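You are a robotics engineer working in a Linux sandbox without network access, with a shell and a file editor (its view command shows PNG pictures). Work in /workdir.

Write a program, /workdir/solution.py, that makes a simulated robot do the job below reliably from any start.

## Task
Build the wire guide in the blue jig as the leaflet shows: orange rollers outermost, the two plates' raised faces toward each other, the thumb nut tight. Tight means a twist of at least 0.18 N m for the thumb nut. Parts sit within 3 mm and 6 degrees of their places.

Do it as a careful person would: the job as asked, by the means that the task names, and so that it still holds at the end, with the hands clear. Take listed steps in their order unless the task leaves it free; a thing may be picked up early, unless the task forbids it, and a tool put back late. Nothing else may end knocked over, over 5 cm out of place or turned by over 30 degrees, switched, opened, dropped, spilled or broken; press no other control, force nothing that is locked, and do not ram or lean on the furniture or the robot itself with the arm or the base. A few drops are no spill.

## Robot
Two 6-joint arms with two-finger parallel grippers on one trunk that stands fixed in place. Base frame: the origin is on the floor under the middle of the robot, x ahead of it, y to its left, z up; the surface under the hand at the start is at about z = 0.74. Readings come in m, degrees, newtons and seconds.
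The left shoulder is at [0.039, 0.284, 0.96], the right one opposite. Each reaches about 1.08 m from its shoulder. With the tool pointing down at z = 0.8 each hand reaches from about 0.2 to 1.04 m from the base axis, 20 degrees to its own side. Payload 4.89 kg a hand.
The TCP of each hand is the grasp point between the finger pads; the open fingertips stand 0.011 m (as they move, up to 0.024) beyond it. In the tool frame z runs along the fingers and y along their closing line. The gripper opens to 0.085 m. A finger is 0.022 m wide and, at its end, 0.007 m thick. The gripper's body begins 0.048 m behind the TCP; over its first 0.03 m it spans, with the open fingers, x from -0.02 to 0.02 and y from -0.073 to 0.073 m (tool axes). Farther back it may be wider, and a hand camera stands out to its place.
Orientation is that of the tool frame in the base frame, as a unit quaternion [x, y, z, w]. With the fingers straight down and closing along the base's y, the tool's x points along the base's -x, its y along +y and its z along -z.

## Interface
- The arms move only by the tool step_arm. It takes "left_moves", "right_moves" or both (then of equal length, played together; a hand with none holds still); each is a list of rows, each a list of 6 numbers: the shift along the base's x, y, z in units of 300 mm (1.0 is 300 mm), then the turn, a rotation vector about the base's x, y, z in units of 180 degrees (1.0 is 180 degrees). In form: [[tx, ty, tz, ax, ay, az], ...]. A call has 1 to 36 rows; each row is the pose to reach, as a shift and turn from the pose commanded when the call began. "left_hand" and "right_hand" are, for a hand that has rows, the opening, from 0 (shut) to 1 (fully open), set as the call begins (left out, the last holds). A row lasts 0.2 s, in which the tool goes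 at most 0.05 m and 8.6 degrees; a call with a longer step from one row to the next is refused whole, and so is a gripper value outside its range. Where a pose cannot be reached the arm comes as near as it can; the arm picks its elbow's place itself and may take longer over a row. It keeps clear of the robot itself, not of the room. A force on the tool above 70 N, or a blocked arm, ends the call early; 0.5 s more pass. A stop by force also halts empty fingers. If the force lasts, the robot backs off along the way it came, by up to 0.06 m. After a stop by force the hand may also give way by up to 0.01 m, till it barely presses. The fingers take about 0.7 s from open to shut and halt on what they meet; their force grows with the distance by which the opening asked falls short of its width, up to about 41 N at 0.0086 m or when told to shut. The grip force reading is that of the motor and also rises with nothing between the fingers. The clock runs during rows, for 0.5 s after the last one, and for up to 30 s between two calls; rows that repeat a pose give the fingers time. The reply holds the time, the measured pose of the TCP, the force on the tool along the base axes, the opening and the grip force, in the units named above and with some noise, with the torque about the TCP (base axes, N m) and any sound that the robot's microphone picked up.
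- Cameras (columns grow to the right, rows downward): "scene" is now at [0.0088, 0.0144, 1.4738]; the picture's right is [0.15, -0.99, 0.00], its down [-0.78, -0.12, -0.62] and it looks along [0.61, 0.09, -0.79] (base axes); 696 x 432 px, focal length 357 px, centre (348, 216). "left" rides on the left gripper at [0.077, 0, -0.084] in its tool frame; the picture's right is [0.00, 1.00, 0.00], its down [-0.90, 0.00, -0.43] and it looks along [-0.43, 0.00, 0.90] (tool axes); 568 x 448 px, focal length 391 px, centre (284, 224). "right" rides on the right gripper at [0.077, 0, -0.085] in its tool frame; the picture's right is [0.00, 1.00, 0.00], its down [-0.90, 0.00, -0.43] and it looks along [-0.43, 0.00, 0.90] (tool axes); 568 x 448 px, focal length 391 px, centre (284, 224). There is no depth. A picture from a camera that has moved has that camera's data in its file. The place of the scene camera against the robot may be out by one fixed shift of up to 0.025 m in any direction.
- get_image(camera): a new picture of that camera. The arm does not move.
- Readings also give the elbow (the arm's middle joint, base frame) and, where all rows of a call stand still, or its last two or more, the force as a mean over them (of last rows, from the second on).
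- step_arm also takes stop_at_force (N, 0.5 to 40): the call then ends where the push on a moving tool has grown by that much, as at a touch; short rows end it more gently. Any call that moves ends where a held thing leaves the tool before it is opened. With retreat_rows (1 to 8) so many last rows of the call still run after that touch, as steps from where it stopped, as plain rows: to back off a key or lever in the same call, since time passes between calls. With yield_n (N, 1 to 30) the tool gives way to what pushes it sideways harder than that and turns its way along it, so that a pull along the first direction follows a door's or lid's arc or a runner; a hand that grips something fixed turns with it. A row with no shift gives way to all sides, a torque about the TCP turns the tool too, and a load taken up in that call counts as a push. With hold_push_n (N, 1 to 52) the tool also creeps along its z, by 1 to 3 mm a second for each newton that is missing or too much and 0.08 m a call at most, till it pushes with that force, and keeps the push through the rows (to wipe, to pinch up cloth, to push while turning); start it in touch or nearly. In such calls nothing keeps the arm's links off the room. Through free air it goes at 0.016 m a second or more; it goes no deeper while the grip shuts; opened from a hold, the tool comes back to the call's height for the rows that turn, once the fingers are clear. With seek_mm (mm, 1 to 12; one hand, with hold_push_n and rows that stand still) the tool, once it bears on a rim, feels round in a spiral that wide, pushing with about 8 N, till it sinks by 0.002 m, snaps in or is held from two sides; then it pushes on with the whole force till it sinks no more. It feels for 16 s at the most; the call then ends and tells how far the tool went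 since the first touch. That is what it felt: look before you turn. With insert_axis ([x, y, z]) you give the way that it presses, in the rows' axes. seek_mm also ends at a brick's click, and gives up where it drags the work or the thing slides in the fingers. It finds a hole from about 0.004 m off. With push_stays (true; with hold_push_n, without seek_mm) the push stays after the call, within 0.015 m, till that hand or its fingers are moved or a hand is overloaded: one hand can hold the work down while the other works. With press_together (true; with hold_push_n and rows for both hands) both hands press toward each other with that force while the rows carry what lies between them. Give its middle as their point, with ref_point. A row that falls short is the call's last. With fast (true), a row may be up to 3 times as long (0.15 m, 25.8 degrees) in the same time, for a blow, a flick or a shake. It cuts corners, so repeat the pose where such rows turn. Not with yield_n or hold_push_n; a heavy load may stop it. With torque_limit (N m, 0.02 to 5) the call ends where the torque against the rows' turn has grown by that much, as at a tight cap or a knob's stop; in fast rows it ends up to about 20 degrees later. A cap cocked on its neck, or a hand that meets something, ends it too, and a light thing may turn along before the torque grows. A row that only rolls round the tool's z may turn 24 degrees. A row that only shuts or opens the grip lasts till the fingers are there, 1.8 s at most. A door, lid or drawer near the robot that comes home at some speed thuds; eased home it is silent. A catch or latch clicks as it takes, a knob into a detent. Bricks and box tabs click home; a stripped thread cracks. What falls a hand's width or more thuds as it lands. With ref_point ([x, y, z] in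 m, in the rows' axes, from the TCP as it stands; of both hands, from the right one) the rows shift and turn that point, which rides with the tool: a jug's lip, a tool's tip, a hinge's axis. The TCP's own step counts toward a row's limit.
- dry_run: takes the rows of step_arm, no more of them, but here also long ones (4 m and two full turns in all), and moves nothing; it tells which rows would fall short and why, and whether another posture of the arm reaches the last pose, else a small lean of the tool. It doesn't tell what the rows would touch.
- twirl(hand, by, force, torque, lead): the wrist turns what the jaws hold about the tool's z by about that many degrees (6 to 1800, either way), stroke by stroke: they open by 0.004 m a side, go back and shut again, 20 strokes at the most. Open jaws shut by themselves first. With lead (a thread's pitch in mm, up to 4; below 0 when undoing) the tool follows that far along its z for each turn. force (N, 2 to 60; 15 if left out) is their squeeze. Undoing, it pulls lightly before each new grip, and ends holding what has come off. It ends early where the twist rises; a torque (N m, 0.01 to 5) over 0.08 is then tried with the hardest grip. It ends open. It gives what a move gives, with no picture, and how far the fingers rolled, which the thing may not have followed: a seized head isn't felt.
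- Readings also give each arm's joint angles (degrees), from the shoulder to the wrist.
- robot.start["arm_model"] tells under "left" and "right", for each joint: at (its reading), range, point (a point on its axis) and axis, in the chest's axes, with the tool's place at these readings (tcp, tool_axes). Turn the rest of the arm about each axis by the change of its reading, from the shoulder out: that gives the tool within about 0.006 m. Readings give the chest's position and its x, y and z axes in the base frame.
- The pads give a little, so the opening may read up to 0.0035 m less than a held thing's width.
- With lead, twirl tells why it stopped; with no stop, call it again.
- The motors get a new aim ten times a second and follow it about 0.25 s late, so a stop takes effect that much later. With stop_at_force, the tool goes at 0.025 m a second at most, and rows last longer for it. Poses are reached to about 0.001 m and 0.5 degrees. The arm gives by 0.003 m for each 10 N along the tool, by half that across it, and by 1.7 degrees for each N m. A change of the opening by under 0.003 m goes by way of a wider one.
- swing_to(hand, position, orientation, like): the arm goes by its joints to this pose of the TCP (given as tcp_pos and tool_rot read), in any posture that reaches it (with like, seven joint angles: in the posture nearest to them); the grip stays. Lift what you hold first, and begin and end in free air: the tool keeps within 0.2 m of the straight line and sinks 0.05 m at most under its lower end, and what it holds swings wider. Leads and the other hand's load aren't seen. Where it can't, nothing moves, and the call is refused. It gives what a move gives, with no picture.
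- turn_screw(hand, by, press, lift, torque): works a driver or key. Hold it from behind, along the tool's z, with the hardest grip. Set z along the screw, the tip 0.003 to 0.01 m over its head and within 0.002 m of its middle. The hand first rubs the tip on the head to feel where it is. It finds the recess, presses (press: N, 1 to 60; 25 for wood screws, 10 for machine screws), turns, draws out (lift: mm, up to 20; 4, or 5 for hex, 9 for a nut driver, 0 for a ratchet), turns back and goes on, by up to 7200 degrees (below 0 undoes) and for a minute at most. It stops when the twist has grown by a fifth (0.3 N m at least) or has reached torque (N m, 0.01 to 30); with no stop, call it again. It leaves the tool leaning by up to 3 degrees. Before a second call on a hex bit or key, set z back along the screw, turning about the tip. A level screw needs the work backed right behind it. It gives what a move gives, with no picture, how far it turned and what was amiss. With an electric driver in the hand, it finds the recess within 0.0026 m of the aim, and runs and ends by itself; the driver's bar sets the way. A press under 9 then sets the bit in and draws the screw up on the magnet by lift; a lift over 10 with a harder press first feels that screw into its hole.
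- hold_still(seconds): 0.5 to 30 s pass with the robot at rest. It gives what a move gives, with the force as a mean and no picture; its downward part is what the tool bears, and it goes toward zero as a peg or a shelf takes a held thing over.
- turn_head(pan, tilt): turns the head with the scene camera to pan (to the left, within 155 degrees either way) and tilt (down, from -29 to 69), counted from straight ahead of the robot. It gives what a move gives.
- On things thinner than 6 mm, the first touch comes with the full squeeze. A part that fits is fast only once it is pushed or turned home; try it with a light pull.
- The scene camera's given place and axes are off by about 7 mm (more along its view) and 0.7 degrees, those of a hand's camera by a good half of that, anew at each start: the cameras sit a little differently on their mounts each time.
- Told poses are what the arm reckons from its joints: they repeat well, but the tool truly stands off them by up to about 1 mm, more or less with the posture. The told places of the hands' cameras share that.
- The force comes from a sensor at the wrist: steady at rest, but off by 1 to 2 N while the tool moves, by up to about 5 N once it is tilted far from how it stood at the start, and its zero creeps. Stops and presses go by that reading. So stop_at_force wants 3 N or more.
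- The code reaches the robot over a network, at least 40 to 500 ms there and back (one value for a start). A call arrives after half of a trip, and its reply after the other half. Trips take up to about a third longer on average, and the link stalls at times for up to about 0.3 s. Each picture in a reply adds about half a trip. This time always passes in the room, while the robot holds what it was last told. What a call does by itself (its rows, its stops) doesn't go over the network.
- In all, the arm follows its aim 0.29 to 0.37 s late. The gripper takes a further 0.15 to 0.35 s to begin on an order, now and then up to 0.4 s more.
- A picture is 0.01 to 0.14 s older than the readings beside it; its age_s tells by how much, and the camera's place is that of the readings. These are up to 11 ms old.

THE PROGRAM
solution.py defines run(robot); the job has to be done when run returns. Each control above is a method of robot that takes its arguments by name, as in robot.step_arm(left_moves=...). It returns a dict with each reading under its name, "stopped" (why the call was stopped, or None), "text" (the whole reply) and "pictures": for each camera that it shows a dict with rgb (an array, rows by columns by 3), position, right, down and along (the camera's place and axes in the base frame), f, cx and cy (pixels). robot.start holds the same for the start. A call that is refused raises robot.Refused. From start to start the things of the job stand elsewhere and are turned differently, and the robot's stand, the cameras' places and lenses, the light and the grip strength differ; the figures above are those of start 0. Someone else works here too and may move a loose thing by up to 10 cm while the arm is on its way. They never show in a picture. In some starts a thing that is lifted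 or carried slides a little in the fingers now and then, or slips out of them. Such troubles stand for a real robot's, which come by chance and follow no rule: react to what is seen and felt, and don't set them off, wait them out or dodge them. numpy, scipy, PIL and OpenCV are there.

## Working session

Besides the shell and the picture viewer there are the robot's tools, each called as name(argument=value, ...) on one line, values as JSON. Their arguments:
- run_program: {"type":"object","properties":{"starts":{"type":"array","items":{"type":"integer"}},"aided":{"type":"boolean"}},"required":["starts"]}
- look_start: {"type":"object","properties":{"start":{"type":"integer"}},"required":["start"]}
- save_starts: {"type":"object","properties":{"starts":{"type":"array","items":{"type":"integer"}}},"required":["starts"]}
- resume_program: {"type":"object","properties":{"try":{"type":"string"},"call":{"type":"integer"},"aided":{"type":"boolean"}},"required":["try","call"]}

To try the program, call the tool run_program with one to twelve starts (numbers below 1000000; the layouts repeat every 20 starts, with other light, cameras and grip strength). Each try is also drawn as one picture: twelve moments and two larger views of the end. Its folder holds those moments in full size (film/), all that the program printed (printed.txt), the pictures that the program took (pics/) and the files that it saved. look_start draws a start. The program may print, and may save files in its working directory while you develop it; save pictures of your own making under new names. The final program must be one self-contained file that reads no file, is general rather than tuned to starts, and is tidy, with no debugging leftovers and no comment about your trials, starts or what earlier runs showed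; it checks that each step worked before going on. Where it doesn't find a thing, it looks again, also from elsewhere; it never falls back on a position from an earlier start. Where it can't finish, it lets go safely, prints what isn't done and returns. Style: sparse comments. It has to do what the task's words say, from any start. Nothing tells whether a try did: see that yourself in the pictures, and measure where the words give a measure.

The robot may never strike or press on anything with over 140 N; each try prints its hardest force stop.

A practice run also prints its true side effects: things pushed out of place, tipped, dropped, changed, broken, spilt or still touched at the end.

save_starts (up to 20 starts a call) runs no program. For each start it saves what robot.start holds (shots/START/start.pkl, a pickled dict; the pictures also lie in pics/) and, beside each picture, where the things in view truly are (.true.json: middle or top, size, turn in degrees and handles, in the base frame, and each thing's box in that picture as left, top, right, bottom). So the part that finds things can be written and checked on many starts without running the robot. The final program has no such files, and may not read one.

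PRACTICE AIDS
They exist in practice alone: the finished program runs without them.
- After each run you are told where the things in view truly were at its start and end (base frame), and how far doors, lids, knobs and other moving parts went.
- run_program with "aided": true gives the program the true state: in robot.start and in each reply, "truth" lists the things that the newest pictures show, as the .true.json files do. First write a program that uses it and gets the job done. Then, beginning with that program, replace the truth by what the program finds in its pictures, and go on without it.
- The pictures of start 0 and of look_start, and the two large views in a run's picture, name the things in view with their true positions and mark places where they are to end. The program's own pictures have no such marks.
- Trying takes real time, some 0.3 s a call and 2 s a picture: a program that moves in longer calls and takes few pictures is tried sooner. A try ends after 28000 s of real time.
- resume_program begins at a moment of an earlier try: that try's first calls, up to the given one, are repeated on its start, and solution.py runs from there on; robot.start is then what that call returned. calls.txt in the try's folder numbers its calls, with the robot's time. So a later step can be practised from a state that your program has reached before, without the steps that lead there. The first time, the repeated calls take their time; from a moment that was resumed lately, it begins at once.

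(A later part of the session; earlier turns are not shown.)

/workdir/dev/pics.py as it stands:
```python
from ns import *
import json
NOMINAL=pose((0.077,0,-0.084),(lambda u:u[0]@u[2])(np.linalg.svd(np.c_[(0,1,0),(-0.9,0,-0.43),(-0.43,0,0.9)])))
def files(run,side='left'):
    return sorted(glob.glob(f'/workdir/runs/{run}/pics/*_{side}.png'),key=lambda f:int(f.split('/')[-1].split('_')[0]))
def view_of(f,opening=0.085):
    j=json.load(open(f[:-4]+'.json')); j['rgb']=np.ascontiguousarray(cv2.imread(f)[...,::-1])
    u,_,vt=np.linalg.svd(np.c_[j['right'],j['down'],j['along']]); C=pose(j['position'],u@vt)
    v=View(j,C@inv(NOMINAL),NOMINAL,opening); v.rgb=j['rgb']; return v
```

```bash
cd /workdir && cat dev/replay.py; cat dev/rec.sh; cat dev/t_rec.py 2>/dev/null | head -80; ls dev; nproc
```

```text
from pics import *
import types, pickle
class Replay(Job):
    """Feeds recorded pictures to the seeing code, in order."""
    def __init__(self, run):
        self.fs, self.i = files(run), 1
        self.table = self.leaflet = self.jig = self.stand = None
        self.loose, self.built, self.bad_grasps = [], [], []
        p = f'/workdir/shots/{run.split("start")[-1]}/start.pkl'
        self.told = Hand(types.SimpleNamespace(start=pickle.load(open(p, 'rb'))), 'left').mount if os.path.exists(p) else NOMINAL
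        self.left = types.SimpleNamespace(mount=self.told, calibrated=False, side='left', sign=1, T=hand_pose((0.6,0.1,1),0), way=[])
        self.seen, self.filter = [], lambda rgb: rgb
    def nxt(self, opening=0.085):
        f = self.fs[self.i]; j = json.load(open(f[:-4] + '.json')); j['rgb'] = self.filter(np.ascontiguousarray(cv2.imread(f)[..., ::-1]))
        u, _, vt = np.linalg.svd(np.c_[j['right'], j['down'], j['along']]); C = pose(j['position'], u @ vt)
        v = View(j, C @ inv(self.told), self.left.mount, opening); v.rgb = j['rgb']
        self.i += 1; self.seen.append(v); return v
    def overlook(self, stations): return [self.nxt() for _ in stations]
    def look_at(self, *a): return self.nxt()
    def show(self):
        for t in self.things(): print('   ', t.kind.name, np.round(t.centre, 4), round(yaw_of(t.T), 1), round(tilt_of(t.T)), t.sure)
#!/bin/bash
cd /workdir; export OMP_NUM_THREADS=1 OPENBLAS_NUM_THREADS=1
PART=0 python3 dev/t_rec.py "$@" > tmp/r0.txt & PART=1 python3 dev/t_rec.py "$@" > tmp/r1.txt; wait; sort tmp/r0.txt tmp/r1.txt
exec(open('/workdir/dev/ns.py').read())
def unpack(e):
    e=dict(e); e['pic']=dict(e['pic']); e['pic']['rgb']=cv2.imdecode(e['pic']['rgb'],cv2.IMREAD_COLOR); return e
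seen=set(); part=int(os.environ.get('PART',-1))
for i,c in enumerate(pickle.load(open(f'tmp/rec_{sys.argv[1]}.pkl','rb'))):
    if len(sys.argv)>2 and c['kind'] not in sys.argv[2:] and f"{c['run']}#{c['n']}" not in sys.argv[2:]: continue
    key=(c['run'],c['kind'],tuple(np.round(c['place'],2)))
    if key in seen: continue
    seen.add(key)
    if part>=0 and len(seen)%2!=part: continue
    t0=time.time(); kind=KINDS[c['kind']]; es=[unpack(e) for e in c['es']]; th=things_of(es[0]); vs=[mk(e) for e in es]; place=c['place']
    on=lambda p,m=0.015:(p[...,:2]@c['table'][:,:2].T+c['table'][:,2]).max(axis=-1)<-m
    for v in vs: v.explain(th); v.confine(on)
    others=[t for t in th if t.kind is not LEAFLET and t.model.distance(apply(inv(t.T),place))<0.08]
    f=recognise(vs,kind,lambda p:on(p) and np.linalg.norm(p-place)<0.14,others)
    tr=[t for e in es for t in e['truth'] if NAME[t['name']] is kind and not any(u.kind is kind and np.linalg.norm(u.centre-t['centre'])<0.008 for u in th)]
    t=min(tr,key=lambda t:np.linalg.norm(place-t['centre'])) if tr else None
    s=f"{c['run']}#{c['n']} {c['kind']} v{len(vs)}: "+(f"z {t['centre'][2]} tilt {t['tilt']} d {np.linalg.norm(place-t['centre'])*1000:.0f}" if t else 'absent')
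    if f:
        p=f; cv=max(cover(vs,kind,np.array(twins(kind,f.T))))
        s+=f' -> sure {f.sure} cover {cv:.1f} tilt {tilt_of(p.T):.0f} at {np.linalg.norm(p.centre-place)*1000:.0f}'+(f" err {np.linalg.norm(p.centre-t['centre'])*1000:.1f}" if t else f' {p.centre.round(3)}')
    print(s,f'({time.time()-t0:.1f}s)',flush=True)
base.py
brief.sh
core1.py
dims.py
ends.py
exp1.py
exp2.py
exp3.py
geo.py
hand.py
logs.py
mk.py
mkcal.py
mkrec.py
models.py
mont.py
ns.py
pics.py
rec.sh
rect.py
replay.py
sheet.py
sub.py
t1.py
t10.py
t11.py
t12.py
t13.py
t14.py
t2.py
t3.py
t4.py
t5.py
t6.py
t7.py
t8.py
t9.py
t_rec.py
t_stress.py
t_survey.py
view.py
vision.py
2
```

```bash
cd /workdir && cat src/h_job.py
```

```text
# ---------------------------------------------------------------- the job

class Job(Cell):
    def goal(self, step):
        return self.jig.T @ flat(step.x * MM, 0, step.z * MM) @ (FLIP if step.flipped else np.eye(4))

    def choose_grasp(self, hand, part, grasps):
        """The grasp in reach with the most room on both sides of the fingers, and the opening for it."""
        things, options = self.things(part), []
        for grasp in grasps:
            if not hand.near_enough(grasp.T) or any(alike(grasp.T, T) for T in self.bad_grasps):
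                continue
            for slack in (14, 8, 5):
                opening = grasp.width + slack * MM
                gap, above = gaps([grasp.T, raised(grasp.T, 5 * MM)], hand.points(opening), things) / MM
                if gap > 0.4 and above > 1.5:
                    awkward = abs(hand_yaw(grasp.T) + 45 * hand.sign) / 100
                    options.append((min(above, slack / 2, 6) - grasp.cost - awkward, grasp, opening))
                    if above > slack / 2:
                        break
        options.sort(key=lambda option: -option[0])
        shortlist = options[:12] + options[12:300:8]
        return next(((grasp, opening) for _, grasp, opening in shortlist if self.reaches(hand, grasp.T)), None)

    def pick(self, hand, part, grasp, opening):
        """Takes the part. Returns False if it turned out to lie otherwise than listed."""
        if not hand.calibrated:
            self.calibrate(hand, self.stand)
        G, before = grasp.T, part.T
        overlap = part.hull[:, 2].max() - apply(G, hand.points(opening))[:, 2].min()
        above = overlap + (0.022 if part.slot is None else 0.032)
        self.travel(hand, raised(G, above), opening)
        part.sure = self.check_place(hand.look(), part)
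        G = part.T @ inv(before) @ G
        if not part.sure or gaps([raised(G, 2 * MM)], hand.points(opening), self.things(part))[0] < 0.5 * MM:
            self.doubts += 1
            if self.doubts % 3 == 0:
                raise Trouble(f'the {part.kind.name} does not lie as it seemed to')
            return False
        hand.move(raised(G, above - 0.012), step=0.01)
        hand.feel(G, 4 * MM, 6)
        if hand.T[2, 3] - G[2, 3] > 2 * MM:
            self.bad_grasps.append(G)
            raise Trouble(f'the fingers met something on the way to the {part.kind.name}')
        if not hand.take(part, G, grasp.width):
            hand.release(opening)
            raise Trouble(f'the fingers missed the {part.kind.name}')
        hand.move(raised(hand.T, 0.025), step=0.008)
        return True

    def check_hold(self, hand):
        """Sees whether the part has slid in the fingers, and takes that into account."""
        part, view, look = hand.part, [hand.look()], dict(margin=2)
        still = fit(view, part.model, part.T, [0.3, 0.3, 0.3, 0, 0, 0], **look)
        slid = fit(view, part.model, part.T, [0, 0, 6, 0, 0, 0], **look)
        if part.kind is PLATE or slid.share < 0.4:
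            slid = fit(view, part.model, slid.T, [3, 0, 3, 0, 4, 0], hand.T[:3, :3], **look)
        shift = np.abs(apply(slid.T, part.model.hull) - part.hull).max() * (slid.merit > 0.9 * still.merit)
        if max(still.share, slid.share) < 0.35 or shift > 0.025:
            raise Trouble(f'the {part.kind.name} sits askew in the fingers')
        if shift > 1.5 * MM:
            part.T, hand.held = slid.T, inv(hand.T) @ slid.T

    def free_places(self, part):
        """Places on the open table that both hands reach, nearest first."""
        grid = np.array([(x, y, TABLE) for x in np.arange(0.3, 0.76, 0.03) for y in np.arange(-0.25, 0.5, 0.03)])
        grid = np.array([p for p in grid if self.on_table(p, 0.09) and np.linalg.norm(p[:2] - self.left.base) < 0.8])
        room = self.room(grid, part) - np.linalg.norm(part.model.hull - part.model.middle, axis=1).max()
        cost = np.linalg.norm(grid - part.centre, axis=1) - 8 * np.minimum(room, 0.06)
        return grid[np.argsort(cost)][room[np.argsort(cost)] > 0.015]

    def landing(self, hand, upright):
        """A pose of the hand in which the held part rests on the table, or a pin stands in the axle stand."""
        part, kind, axis = hand.part, hand.part.kind, DOWN[:3, :3] @ hand.held[:3, 2]
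        if upright:
            turns = [] if abs(axis[1]) > 0.2 else [0] if kind in (BOLT, NUT) else [0, 180]
        else:
            turns = [] if abs(axis[1]) > 0.98 or kind is PLATE else [90, -90]
        leans = wrap(np.degrees(np.arctan2(axis[0], axis[2])) + np.array(turns))
        leans = [lean for lean in leans if FLATTEST - 7 < lean < STEEPEST + 4] + ([] if upright else [0])
        if upright and kind is PIN:
            taken = [t.slot[0, 3] / MM for t in self.parts(PIN) if t.slot is not None]
            places = [apply(self.stand.T, (x * MM, 0, 4 * MM)) for x in STAND_HOLES if not np.isclose(x, taken).any()]
            places.sort(key=lambda place: np.linalg.norm(place[:2] - self.left.base))
        else:
            places = self.free_places(part)[:40:2]
        points, things = hand_points(round(hand.width + 10 * MM, 3)), self.things(part)
        for lean in leans:
            options = []
            for rank, place in enumerate(places):
                outward = np.degrees(np.arctan2(*(place[:2] - hand.base)[::-1]))
                # A flat hand must lie across the arm, or the wrist would come down on the table.
                sideways = [outward + side + d for side in (90, -90) for d in range(-30, 31, 10)]
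                for yaw in sideways if lean < -35 else range(-120, 121, 20):
                    P = hand_pose((0, 0, 0), yaw, lean)
                    T = P @ hand.held
                    lowest = apply(T, part.model.hull)[:, 2].min()
                    lowest = lowest if upright else min(lowest, apply(P, points)[:, 2].min())
                    P[:3, 3] = place - (*apply(T, part.model.middle)[:2], lowest)
                    foot_astray = 0 if upright else abs(np.degrees(np.arctan2(-T[1, 2], -T[0, 2])) + 30) / 40
                    if hand.near_enough(P):
                        options.append((rank / 2 + foot_astray + abs(wrap(yaw - hand_yaw(hand.T))) / 90, P))
            for _, P in sorted(options, key=lambda option: option[0])[:200]:
                low, high = gaps([raised(P, 5 * MM), raised(P, 12 * MM)], points, things)
                if low > 2.5 * MM and high > 8 * MM and self.reaches(hand, P):
                    return P
        return None

    def set_down(self, hand):
        """Stands the held part up if it can, else lays it down; failing that, lowers it where it is."""
        part, P = hand.part, self.landing(hand, True)
        upright = P is not None
        racked = upright and part.kind is PIN
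        P = P if upright else self.landing(hand, False)
        if P is None:
            P = raised(hand.T, TABLE - part.hull[:, 2].min())
        else:
            self.travel(hand, raised(P, 0.028 if racked else 0.014))
        hand.feel(raised(P, -5 * MM), 2 * MM, 4)
        short = hand.T[2, 3] - P[2, 3]
        if racked and short > 8 * MM:
            hand.play([hand.T] * 2, hold_push_n=6, seek_mm=4, insert_axis=[0, 0, -1])
            short = hand.T[2, 3] - P[2, 3]
        hand.release(hand.width + 10 * MM)
        hand.move(raised(hand.T, 0.05), step=0.012)
        part.T, part.sure = settled(part.kind, raised(part.T, -short)), upright and short < 8 * MM
        if racked and not part.sure:
            raise Trouble('the pin did not go into the axle stand')
        if racked:
            x = apply(inv(self.stand.T), part.centre)[0]
            part.slot = min((slot for _, slot in SLOTS[1:]), key=lambda slot: abs(slot[0, 3] - x))
            self.move_stand(self.stand.T)

    def slide(self, part):
        """Draws a part to where it has more room, with the shut fingertips pressed on its top."""
        hand, things = self.left, self.things(part)
        ways = [turn('z', yaw) @ (0.04, 0, 0) for yaw in range(0, 360, 15)]
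        room = lambda way: sum(min(self.room(part.hull + s * way, part).min(), 0.03) for s in (0.3, 0.6, 1))
        way = max(ways, key=lambda way: (self.on_table(part.centre + way, 0.06), room(way)))
        top = part.centre + (0, 0, part.model.height / 2 + tip_reach(0))
        for yaw in sorted(range(-120, 121, 15), key=lambda yaw: abs(yaw + 45)):
            A, B = hand_pose(top, yaw), hand_pose(top + way, yaw)
            if gaps([A, B], hand.points(0), things).min() > 2 * MM and self.reaches(hand, A) and hand.reaches(B):
                self.travel(hand, raised(A, 0.02), 0)
                hand.feel(raised(A, -5 * MM), 3 * MM, 4)
                hand.play(between(hand.T, pose(way) @ hand.T, 4 * MM), hold_push_n=5)
                hand.move(raised(hand.T, 0.05), step=0.012)
                part.T, part.sure = pose(way) @ part.T, False
                return
        raise Trouble(f'neither hand can get at the {part.kind.name}')

    def rearrange(self, part, clear_round=True):
        """Stands a fallen part up, or brings it to where the left hand can work with it, or makes room round it."""
        if not part.sure:
            return self.make_sure(part.kind)
        tilt = tilt_of(right_way_up(part))
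        on_end = abs(tilt - 90) > (35 if part.kind is PLATE else 75)
        choices = [(self.left, turning_grasps(part))] if tilt > 15 and part.kind is not PLATE else []
        plain = list(standing_grasps(part, (0, 12, 24, -15), (0, -5, 5)) if on_end else lying_grasps(part))
        for hand, grasps in choices + [(self.left, plain), (self.right, plain)]:
            if choice := self.choose_grasp(hand, part, grasps):
                return self.pick(hand, part, *choice) and self.set_down(hand)
        neighbours = [t for t in self.near(part.centre, 0.06, part) if t in self.loose and t.slot is None]
        if not (clear_round and neighbours):
            return self.slide(part)
        self.rearrange(min(neighbours, key=lambda t: t.model.distance(apply(inv(t.T), part.centre))), False)

    def turn_over(self, plate):
        """The left hand holds the plate up on end; the right one takes it by its other face and lays it down."""
        left, right = self.left, self.right
        self.travel(left, hand_pose((0.5, 0, TABLE + 0.18), 90, PASSING_LEAN - 90))
        self.check_hold(left)
        grasps = [grasp for grasp in standing_grasps(plate, [PASSING_LEAN], up=(0, -1, 0))
                  if grasp.T[2, 2] < 0 and abs(grasp.T[2, 3] - left.T[2, 3]) > 0.028]
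        G, width, _ = min(grasps, key=lambda grasp: grasp.cost)
        right.move(pose((0, -0.05, 0)) @ G, opening=0.052)
        right.move(G, step=0.008)
        holder, free = (right, left) if right.take(plate, G, width) else (left, right)
        free.release(0.052)
        free.move(pose((0, 0.07 * free.sign, 0)) @ free.T, step=0.015)
        self.set_down(holder)

    def fetch(self, step):
        """Works toward having the step's part in the left hand, and tells whether it is there."""
        self.make_sure(step.kind)
        if self.lacks(step.kind):
            raise Trouble(f'one {step.kind.name} is missing')
        wrong_face = lambda t: t.kind is PLATE and (t.T[2, 2] < 0) != step.flipped
        part = min(self.parts(step.kind),
                   key=lambda t: (wrong_face(t), t.slot is not None, np.linalg.norm(t.centre - self.jig.centre)))
        part.T, turn_over = right_way_up(part), wrong_face(part)
        leans = [PASSING_LEAN] if turn_over else (0, 10, 18, 26) if step.kind in (PIN, BOLT) else [0]
        ready = abs(tilt_of(part.T) - 90) > 35 if step.kind is PLATE else tilt_of(part.T) < 15
        choice = ready and self.choose_grasp(self.left, part, standing_grasps(part, leans))
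        if not choice:
            self.rearrange(part)
        elif self.pick(self.left, part, *choice) and turn_over:
            self.turn_over(part)
        return self.left.part is not None

    def seat(self, step):
        """The step's goal, spun so that the fingers hold the part across the jig or wherever they have room."""
        hand, goal = self.left, self.goal(step)
        goals = [goal @ flat(0, 0, 0, spin) for spin in range(0, 360, {PLATE: 360, BOLT: 90}.get(step.kind, 2))]
        wish = across(goal) - 90 * (step.kind is not BOLT)
        goals.sort(key=lambda T: abs(hand_yaw(T @ inv(hand.held)) - wish))
        points, things = hand_points(round(hand.width + 8 * MM, 3)), self.things(hand.part)
        for T in goals:
            P = T @ inv(hand.held)
            if gaps([raised(P, 2 * MM)], points, things)[0] > 2 * MM and hand.reaches(P):
                return T
        raise Trouble(f'the hand has no room at the place of the {step.name}')

    def insert(self, step):
        """Lowers the held part into its place until it is felt to be home."""
        hand, goal = self.left, self.seat(step)
        aim = lambda dz: raised(goal @ inv(hand.held), dz * MM)
        short = lambda: (hand.T[2, 3] - aim(0)[2, 3]) / MM
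        force = 5 if step.kind is NUT else 12
        self.travel(hand, aim(step.entry + 22))
        for _ in range(3):
            self.check_hold(hand)
            hand.move(aim(step.entry + 5), step=4 * MM)
            hand.feel(aim(-7), 3 * MM, force)
            if short() > 1.5:
                self.check_hold(hand)
            if short() > 1.5:
                hand.play([hand.T] * 2, hold_push_n=force, seek_mm=3, insert_axis=[0, 0, -1])
            if short() < (10 if step.kind in (ORANGE, WHITE, SPACER) else 1.8):
                return
            hand.move(raised(hand.T, (step.entry + 22 - short()) * MM), step=6 * MM)
        raise Trouble(f'the {step.name} does not go in')

    def in_place(self, step, views=()):
        """Whether the step's part is seen in its place; a pin or the bolt must be seen there from two sides."""
        goal, model, thin = self.goal(step), step.kind.model, step.kind in (PIN, BOLT)
        spread = [0.7, 0.7, 3 if step.kind is NUT else 0.5, 1.5 * thin, 1.5 * thin, 0.3]
        enough, others = 0.45 if step.kind is PIN else 0.55, self.built[:STEPS.index(step)]
        seen = lambda view: view and fit([view], model, goal, spread, others=others).share > enough
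        yaws = (-10, -50, 30) if hand_yaw(self.left.T) < -45 else (-50, -10, 30)
        views = chain(views, (self.look_at(self.left, apply(goal, model.middle), yaw, 0, 0.09) for yaw in yaws))
        return len(list(islice(filter(seen, views), 1 + thin))) > thin

    def put(self, step):
        hand, part = self.left, self.left.part
        self.insert(step)
        hand.release(hand.width + 8 * MM)
        part.T = self.goal(step)
        hand.move(raised(hand.T, 0.045), step=0.01)
        if not self.in_place(step, [hand.look()]):
            raise Trouble(f'the {step.name} is not seen in its place')
        self.loose.remove(part)
        self.built.append(part)
        self.bad_grasps, self.doubts = [], 0

    def tighten(self):
        """Runs the nut down until the twist has risen and it is seen to bear on the plate."""
        hand, nut = self.left, self.built[-1]
        seat = self.goal(STEPS[-1]._replace(z=NUT_SEAT))
        choice = self.choose_grasp(hand, nut, standing_grasps(nut, [0]))
        if not choice:
            raise Trouble('the hand has no room at the thumb nut')
        self.travel(hand, raised(choice[0].T, 0.03), choice[1])
        hand.feel(choice[0].T, 4 * MM, 6)
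        for torque in NUT_TORQUES:
            stopped = hand.read(self.robot.twirl(hand='left', by=1800, force=15, torque=torque, lead=THREAD_PITCH))
            found = fit([hand.look()], NUT.model, nut.T, [0.5, 0.5, 3, 0, 0, 0], margin=4)
            if found.share < 0.45:
                break
            nut.T = found.T
            if 'torque asked for' in (stopped or '') and nut.T[2, 3] - seat[2, 3] < 3 * MM:
                return hand.move(raised(hand.T, 0.05), step=0.01)
        self.loose.append(self.built.pop())
        raise Trouble('the thumb nut does not run down tight')

    def take_stock(self, wide):
        """Frees the hands and finds out anew how things stand."""
        for hand in (self.left, self.right):
            if hand.part:
                self.set_down(hand)
        if len(self.built) == 1 and not self.in_place(STEPS[0]):
            self.built.clear()
        views = self.survey(wide)
        for step in STEPS[len(self.built):][:1]:
            self.make_sure(step.kind)
            if (self.lacks(step.kind) or step.kind is NUT) and self.in_place(step):
                self.built.append(Thing(step.kind, self.goal(step)))
                self.loose = [part for part in self.loose if self.needed(part.kind)]
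            if self.lacks(step.kind):
                self.search(step.kind, views, self.left.way + self.right.way)

    def build(self):
        for hand in (self.left, self.right):
            hand.move(raised(hand.T, max(0.0, HIGH - hand.T[2, 3])))
        troubles, known = 0, False
        for _ in range(120):
            try:
                if not known:
                    self.take_stock(wide=troubles > 1)
                    known = True
                if len(self.built) == len(STEPS):
                    return self.tighten()
                step = STEPS[len(self.built)]
                if self.fetch(step):
                    self.put(step)
                    troubles = 0
            except (Trouble, self.robot.Refused) as trouble:
                troubles, known = troubles + 1, False
                if troubles > 8:
                    raise Failure(trouble)
                print(f'Looking again: {trouble}.')
        raise Failure('too many tries')

    def withdraw(self):
        for hand in (self.left, self.right):
            if hand.part:
                with suppress(Trouble):
                    self.set_down(hand)
            self.park(hand)


def run(robot):
    job = Job(robot)
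    try:
        job.build()
        print('The wire guide is built and the thumb nut is tight.')
    except Exception as why:
        missing = [step.name for step in STEPS[len(job.built):]] + ['tightening']
        print(f'Stopped: {why}. Not done: {", ".join(missing)}.')
    try:
        job.withdraw()
    except (Trouble, robot.Refused) as why:
        print(f'The hands could not be taken clear: {why}.')
```

```bash
cd /workdir && cat src/a_geo.py src/b_parts.py src/e_hand.py
```

```text
"""Builds the wire guide in the blue jig: bolt, plate, pins, rollers, spacer, plate, thumb nut."""
from collections import namedtuple
from contextlib import suppress
from functools import lru_cache
from itertools import chain, islice, product

import cv2
import numpy as np
from scipy.optimize import least_squares
from scipy.spatial import ConvexHull
from scipy.spatial.transform import Rotation as Rot

MM = 0.001
TABLE = 0.74


# ---------------------------------------------------------------- poses

def pose(xyz=(0, 0, 0), rot=None):
    T = np.eye(4)
    T[:3, 3] = xyz
    if rot is not None:
        T[:3, :3] = rot
    return T


def turn(axis, degrees):
    return Rot.from_euler(axis, degrees, degrees=True).as_matrix()


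def flat(x, y, z, yaw=0.0):
    return pose((x, y, z), turn('z', yaw))


def twist(v):
    """Pose from a shift in mm and a rotation vector in degrees."""
    return pose(np.asarray(v[:3]) * MM, Rot.from_rotvec(np.radians(v[3:])).as_matrix())


def raised(T, dz):
    return pose((0, 0, dz)) @ T


def apply(T, P):
    return np.asarray(P) @ T[:3, :3].T + T[:3, 3]


def inv(T):
    return pose(-T[:3, :3].T @ T[:3, 3], T[:3, :3].T)


def alike(A, B):
    return np.linalg.norm(A[:3, 3] - B[:3, 3]) < 0.012 and np.trace(A[:3, :3].T @ B[:3, :3]) > 2.96


def yaw_of(T):
    return np.degrees(np.arctan2(T[1, 0], T[0, 0]))


def across(T):
    """The direction, away from the robot, that runs across the x axis of T."""
    return wrap(2 * yaw_of(T) + 180) / 2


def tilt_of(T):
    return np.degrees(np.arccos(np.clip(T[2, 2], -1, 1)))


def wrap(degrees):
    return (degrees + 180) % 360 - 180


FLIP = pose(rot=turn('x', 180))


# ---------------------------------------------------------------- shapes

class Shape:
    """A rectangle (half sides `core`) grown by a radius that varies with z; all in mm."""

    def __init__(self, profile, at=(0, 0), core=(0, 0), cut=False, rims=None):
        self.z, self.r = np.array(profile, float).T * MM
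        self.at, self.core, self.cut = np.array(at) * MM, np.array(core) * MM, cut
        self.rims = range(len(profile)) if rims is None else rims

    def distance(self, P):
        d, z = np.abs(P[..., :2] - self.at) - self.core, P[..., 2]
        side = np.hypot(np.maximum(d[..., 0], 0), np.maximum(d[..., 1], 0)) + np.minimum(d.max(axis=-1), 0)
        side -= np.interp(z, self.z, self.r)
        if self.cut:
            return np.maximum(side, self.z[0] - z) if self.z[0] > 0 else side
        return np.maximum(side, np.maximum(self.z[0] - z, z - self.z[-1]))

    def rim(self, k):
        """Points and tangents round the k-th level."""
        r, P, N = self.r[k], [], []
        count = 3 if self.core.any() else int(np.clip(r / (0.6 * MM), 2, 10))
        for q, (sx, sy) in enumerate([(1, 1), (-1, 1), (-1, -1), (1, -1)]):
            a = (q + (np.arange(count) + 0.5) / count) * np.pi / 2
            corner = self.core * (sx, sy)
            N.append(np.c_[np.cos(a), np.sin(a)])
            P.append(corner + r * N[-1])
            side = self.core * (-sy, sx) - corner
            steps = int(round(np.abs(side).sum() / (2.5 * MM)))
            if steps:
                N.append(np.tile([np.cos((q + 1) * np.pi / 2), np.sin((q + 1) * np.pi / 2)], (steps, 1)))
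                P.append(corner + r * N[-1] + side * ((np.arange(steps) + 0.5) / steps)[:, None])
        P, N = np.vstack(P) + self.at, np.vstack(N)
        return np.c_[P, np.full(len(P), self.z[k])], np.c_[-N[:, 1], N[:, 0], np.zeros(len(N))]

    def flanks(self, eye):
        """The outline of the round walls as seen from eye."""
        P, d = [np.zeros((0, 3))], eye[:2] - self.at
        for k in range(len(self.z) - 1):
            r, steps = self.r[k], int((self.z[k + 1] - self.z[k]) / (1.2 * MM))
            if self.cut or self.core.any() or r != self.r[k + 1] or steps < 2 or np.hypot(*d) < 1.5 * r:
                continue
            z = np.linspace(self.z[k], self.z[k + 1], steps + 2)[1:-1]
            for sign in (-1, 1):
                a = np.arctan2(d[1], d[0]) + sign * np.arccos(r / np.hypot(*d))
                P.append(np.c_[np.tile(self.at + r * np.array([np.cos(a), np.sin(a)]), (steps, 1)), z])
        P = np.vstack(P)
        return P, np.tile([0.0, 0.0, 1.0], (len(P), 1))


class Model:
    """Shapes joined and cut. `points` lie on its edges, `hull` on its outside, `body` in it and `halo` round it."""

    def __init__(self, *shapes):
        self.shapes = shapes
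        self.points, self.tangents = map(np.vstack, zip(*[s.rim(k) for s in shapes for k in s.rims]))
        self.hull = np.vstack([s.rim(k)[0] for s in shapes if not s.cut for k in range(len(s.z))])
        self.loops = [s.rim(k)[0] for s in shapes for k in range(len(s.z))]
        low, high = self.hull.min(axis=0), self.hull.max(axis=0)
        self.middle, self.height = (low + high) / 2, high[2]
        P = np.random.default_rng(0).uniform(low - 0.01, high + 0.01, (20000, 3))
        self.body = P[self.distance(P) < 0][:160]
        self.halo = P[np.min([s.distance(P) for s in shapes if not s.cut], axis=0) > 6 * MM][:60]

    def distance(self, P):
        d = np.full(P.shape[:-1], np.inf)
        for s in self.shapes:
            d = np.maximum(d, -s.distance(P)) if s.cut else np.minimum(d, s.distance(P))
        return d

    def edges(self, eye):
        return map(np.vstack, zip((self.points, self.tangents), *[s.flanks(eye) for s in self.shapes]))


class Easel:
    """The leaflet: a sheet that rises backward from its foot at y = 0, solid underneath."""

    # It is only seen from afar, so the hands give it a wider berth.
    BERTH = 5 * MM

    def __init__(self, half, depth, height):
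        self.half, self.slope = half * MM, np.array([0, depth, height]) * MM
        x, s = np.linspace(-self.half, self.half, 60), np.linspace(0, 1, 40)
        self.hull = np.vstack([self.on_sheet(x, 0), self.on_sheet(x, 1)] + [self.on_sheet(e, s) for e in x[[0, -1]]])
        self.hull = np.vstack([self.hull, self.hull * (1, 1, 0)])
        self.middle, self.height = self.slope / 2, self.slope[2]

    def on_sheet(self, x, s):
        return np.reshape(x, (-1, 1)) * np.array([1.0, 0, 0]) + np.reshape(s, (-1, 1)) * self.slope

    def distance(self, P):
        normal = np.cross((1, 0, 0), self.slope) / np.linalg.norm(self.slope)
        x, y, z = np.moveaxis(P, -1, 0)
        return np.max([P @ normal, np.abs(x) - self.half, y - self.slope[1], z - self.height], axis=0) - self.BERTH


RAY = np.r_[np.arange(0.3, 4, 0.4), np.arange(4, 30, 1.0), np.arange(30, 90, 2.0)] * MM


def hidden(P, eye, model, T, margin=-0.1 * MM):
    d = eye - P
    d /= np.linalg.norm(d, axis=1, keepdims=True)
    return (model.distance(apply(inv(T), P[:, None] + d[:, None] * RAY[:, None])) < margin).any(axis=1)


# ---------------------------------------------------------------- the things of the job (mm)

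HOLES = (-8, 12, 34, 55)
BOLT_AT = -40.4
STAND_HOLES = (-40, 0, 40, 80)
STAND_POCKET = -80

# width: across the place where it is gripped; tip: how far above its foot the fingertips end
Kind = namedtuple('Kind', 'name colour model width tip', defaults=(0, 0))

LEAFLET = Kind('leaflet', 'paper', Easel(212, 190, 267))
JIG = Kind('jig', 'blue', Model(
    Shape([(0, 6), (20, 6)], core=(99, 36)),
    Shape([(16, 0.3), (18, 0.3), (20, 2.3)], core=(74.1, 19.1), cut=True, rims=[2]),
    Shape([(10, 0.3), (16, 0.3)], at=(BOLT_AT, 0), core=(6, 6), cut=True, rims=[]),
    *[Shape([(20, 4.85), (22.5, 4.85)], at=(x, y)) for x in (-91.9, 91.9) for y in (-30, 30)]))
POCKET = Model(Shape([(15, 0.3), (16, 0.3)], at=(BOLT_AT, 0), core=(6, 6), rims=[1]))
LETTERING = np.array([(x, y, 20) for x in (-47, 47) for y in (-35, -26)]) * MM
STAND = Kind('axle stand', 'yellow', Model(
    Shape([(0, 4.4), (20, 4.4)], core=(93.6, 13.6)),
    Shape([(12, 0.3), (19, 0.3), (20, 1.4)], at=(STAND_POCKET, 0), core=(6, 6), cut=True, rims=[2]),
    *[Shape([(4, 4.3), (19, 4.3), (20, 5.35)], at=(x, 0), cut=True, rims=[2]) for x in STAND_HOLES]))
PLATE = Kind('rail plate', 'pale', Model(
    Shape([(0, 2), (4, 2)], core=(72, 17)),
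    Shape([(4, 9.4), (12, 9.4)], core=(61.6, 6.2)),
    Shape([(0, 3.1), (0.4, 2.75), (9, 2.75), (12, 5.55)], at=(BOLT_AT, 0), core=(10.6, 0), cut=True, rims=[1, 2, 3]),
    *[Shape([(0, 3), (0.4, 2.6), (9.1, 2.6), (12, 5.4)], at=(x, 0), cut=True, rims=[1, 2, 3])
      for x in HOLES]), 31.2, 5.5)
BOLT = Kind('bolt', 'steel', Model(
    Shape([(0, 0.3), (4.8, 0.3)], core=(5.55, 5.55)),
    Shape([(4.8, 2.45), (61.5, 2.45), (62.5, 1.5)], rims=[1, 2])), 4.9, 38)
PIN = Kind('axle pin', 'steel', Model(
    Shape([(0, 1.8), (0.7, 2.4), (9.4, 2.4), (11, 3.95), (39, 3.95), (40.6, 2.4), (49.3, 2.4), (50, 1.8)],
          rims=[1, 3, 4, 5, 6])), 7.9, 22)
ORANGE = Kind('orange roller', 'orange', Model(
    Shape([(0, 8.5), (0.5, 9), (9.5, 9), (12, 7.4), (14.5, 9), (23.5, 9), (24, 8.5)], rims=[1, 2, 4, 5]),
    Shape([(0, 4.9), (0.9, 4.2), (23.1, 4.2), (24, 4.9)], cut=True)), 18, 5)
WHITE = ORANGE._replace(name='white roller', colour='pale')
SPACER = Kind('spacer', 'red', Model(
    Shape([(0, 12.4), (0.5, 12.9), (25.5, 12.9), (26, 12.4)], rims=[1, 2]),
    Shape([(0, 4), (1.3, 2.8), (24.7, 2.8), (26, 4)], cut=True)), 25.8, 5)
NUT = Kind('thumb nut', 'yellow', Model(
    Shape([(0, 7.45), (5.6, 7.45)]),
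    Shape([(5.6, 13.5), (15, 13.5), (16, 12.6)], rims=[0, 1]),
    Shape([(0, 3.4), (0.8, 2.6), (15.2, 2.6), (16, 3.4)], cut=True, rims=[0, 2, 3])), 26.4, 4)
STANDING = (PLATE, ORANGE, SPACER, NUT, WHITE)
SLOTS = [(BOLT, flat(STAND_POCKET * MM, 0, 12 * MM))] + [(PIN, flat(x * MM, 0, 4 * MM)) for x in STAND_HOLES]

# x, z: the place in the jig; entry: how far the part goes down over or into what takes it
Step = namedtuple('Step', 'name kind x z entry flipped', defaults=(False,))
STEPS = [Step('bolt', BOLT, BOLT_AT, 10, 6),
         Step('lower plate', PLATE, 0, 16, 57),
         *[Step(f'pin {k + 1}', PIN, HOLES[k], 16, 12) for k in (3, 2, 1, 0)],
         *[Step(f'roller {k + 1}', ORANGE if k in (0, 3) else WHITE, HOLES[k], 28, 38) for k in (3, 2, 1, 0)],
         Step('spacer', SPACER, BOLT_AT, 28, 45),
         Step('upper plate', PLATE, 0, 66, 19, True),
         Step('thumb nut', NUT, BOLT_AT, 70.4, 3)]
NUT_SEAT = 66
THREAD_PITCH = 0.8
# N m, one for each round of twirling; the later ones are for a grip that slips at the first
NUT_TORQUES = (0.3,) * 4 + (0.22,) * 3


class Thing:
    """slot: its pose in the axle stand, if it is there; sure: whether its pose is known well enough to grasp it."""

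    def __init__(self, kind, T, slot=None, sure=True):
        self.kind, self.model, self.T, self.slot, self.sure = kind, kind.model, T, slot, sure

    @property
    def centre(self):
        return apply(self.T, self.model.middle)

    @property
    def hull(self):
        return apply(self.T, self.model.hull)


# ---------------------------------------------------------------- moving

class Trouble(Exception):
    """Something went otherwise than planned; a new look may mend it."""


class Failure(Exception):
    """The job can't be finished."""


def between(A, B, step, degrees=8):
    ya, yb = hand_yaw(A), hand_yaw(B)
    Ra = turn('z', -ya) @ A[:3, :3]
    tip = Rot.from_matrix(turn('z', -yb) @ B[:3, :3] @ Ra.T).as_rotvec()
    count = int(max(1, np.ceil(np.linalg.norm(B[:3, 3] - A[:3, 3]) / step),
                    np.ceil(np.hypot(yb - ya, np.degrees(np.linalg.norm(tip))) / degrees)))
    rot = lambda s: turn('z', ya + s * (yb - ya)) @ Rot.from_rotvec(s * tip).as_matrix() @ Ra
    return [pose(A[:3, 3] + s * (B[:3, 3] - A[:3, 3]), rot(s)) for s in np.arange(1, count + 1) / count]


def along(way, step, degrees=8):
    return [T for A, B in zip(way, way[1:]) for T in between(A, B, step, degrees)]


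class Hand:
    def __init__(self, robot, side):
        self.robot, self.side = robot, side
        self.sign = 1 if side == 'left' else -1
        self.base = np.array(robot.start['arm_model'][side]['point'][0][:2])
        self.part, self.held, self.width, self.way = None, None, 0.0, []
        self.read(robot.start)
        picture = robot.start['pictures'][side]
        u, _, vt = np.linalg.svd(np.c_[picture['right'], picture['down'], picture['along']])
        self.mount, self.calibrated = inv(self.T) @ pose(picture['position'], u @ vt), False

    def read(self, reply):
        self.T = pose(reply[f'{self.side}_tcp_pos'], Rot.from_quat(reply[f'{self.side}_tool_rot']).as_matrix())
        self.opening = reply[f'{self.side}_opening']
        if self.part:
            self.part.T = self.T @ self.held
            self.way, name = [self.way[0], self.part.centre], self.part.kind.name
            if self.opening < 1.5 * MM or 'left the tool' in (reply['stopped'] or ''):
                self.part = None
                raise Trouble(f'the {name} slipped out')
            if abs(self.opening - self.width) > 2 * MM:
                self.width = self.opening
                raise Trouble(f'the {name} shifted in the fingers')
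        return reply['stopped']

    def rows(self, poses):
        rows, last = [], np.zeros(3)
        for T in poses:
            v = Rot.from_matrix(T[:3, :3] @ self.T[:3, :3].T).as_rotvec() / np.pi
            last = v - 2 * v / np.linalg.norm(v) if np.linalg.norm(v - last) > 1.2 else v
            rows.append([*(T[:3, 3] - self.T[:3, 3]) / 0.3, *last])
        return {f'{self.side}_moves': np.array(rows).tolist()}

    def play(self, poses, opening=None, **options):
        if opening is not None:
            options[f'{self.side}_hand'] = float(np.clip(opening / 0.085, 0, 1))
        return self.read(self.robot.step_arm(**self.rows(poses), **options))

    def move(self, *goals, step=0.045, opening=None):
        poses = along([self.T, *goals], step) + [goals[-1]]
        size = 36 if np.ptp([hand_yaw(T) for T in [self.T] + poses]) < 160 else 20
        for k in range(0, len(poses), size):
            stopped = self.play(poses[k:k + size], None if k else opening)
            if stopped:
                raise Trouble(f'the {self.side} arm was stopped: {stopped}')
        if np.linalg.norm(self.T[:3, 3] - goals[-1][:3, 3]) > 8 * MM:
            raise Trouble(f'the {self.side} arm fell short')

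    def feel(self, goal, step, force):
        """Goes straight down to the goal, or till it touches something."""
        height = self.T[2, 3] - goal[2, 3]
        return self.play(between(raised(goal, height), goal, max(step, height / 35)), stop_at_force=force)

    def grip(self, opening):
        self.play([self.T] * 3, opening)

    def take(self, part, G, width):
        """Shuts the fingers on the part, having come to the grasp G. Tells whether they hold it."""
        self.grip(0)
        least = min(width, part.kind.width * MM, part.model.height)
        if not max(least - 3.5 * MM, 1.5 * MM) < self.opening < width + 2 * MM:
            return False
        held = inv(G) @ part.T
        held[:3, :3] = Rot.from_matrix(held[:3, :3]).as_matrix()
        held[:3, 3] += apply(inv(self.T), part.centre) * (1, 0, 1) - apply(held, part.model.middle)
        self.part, self.held, self.width, self.way, part.slot = part, held, self.opening, [part.centre], None
        return True

    def release(self, opening):
        self.part, self.way = None, []
        self.grip(opening)

    def look(self):
        return View(self.robot.get_image(camera=self.side)['pictures'][self.side], self.T, self.mount, self.opening)

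    def points(self, opening):
        P = hand_points(round(opening, 3))
        return np.vstack([P, apply(self.held, self.part.model.hull)]) if self.part else P

    def near_enough(self, T):
        wrist = T[:2, 3] - 0.242 * T[:2, 2]
        return -155 < self.sign * hand_yaw(T) < 135 and 0.28 < np.linalg.norm(wrist - self.base) < 0.905

    def upright(self, T):
        """The pose, if one is needed, in which a hand that lies flat at T stands up for its travel."""
        out = T[:2, 3] - self.base
        x, y = self.base + out * min(1, 0.78 / np.linalg.norm(out))
        return [hand_pose((x, y, T[2, 3]), hand_yaw(T))] if T[2, 2] > -0.8 else []

    def reaches(self, T):
        above = raised(T, 0.06)
        poses = along([self.T, *self.upright(self.T), *self.upright(above), above], 0.3, 25) + [T]
        return 'every row is in reach' in self.robot.dry_run(**self.rows(poses))['text']
```

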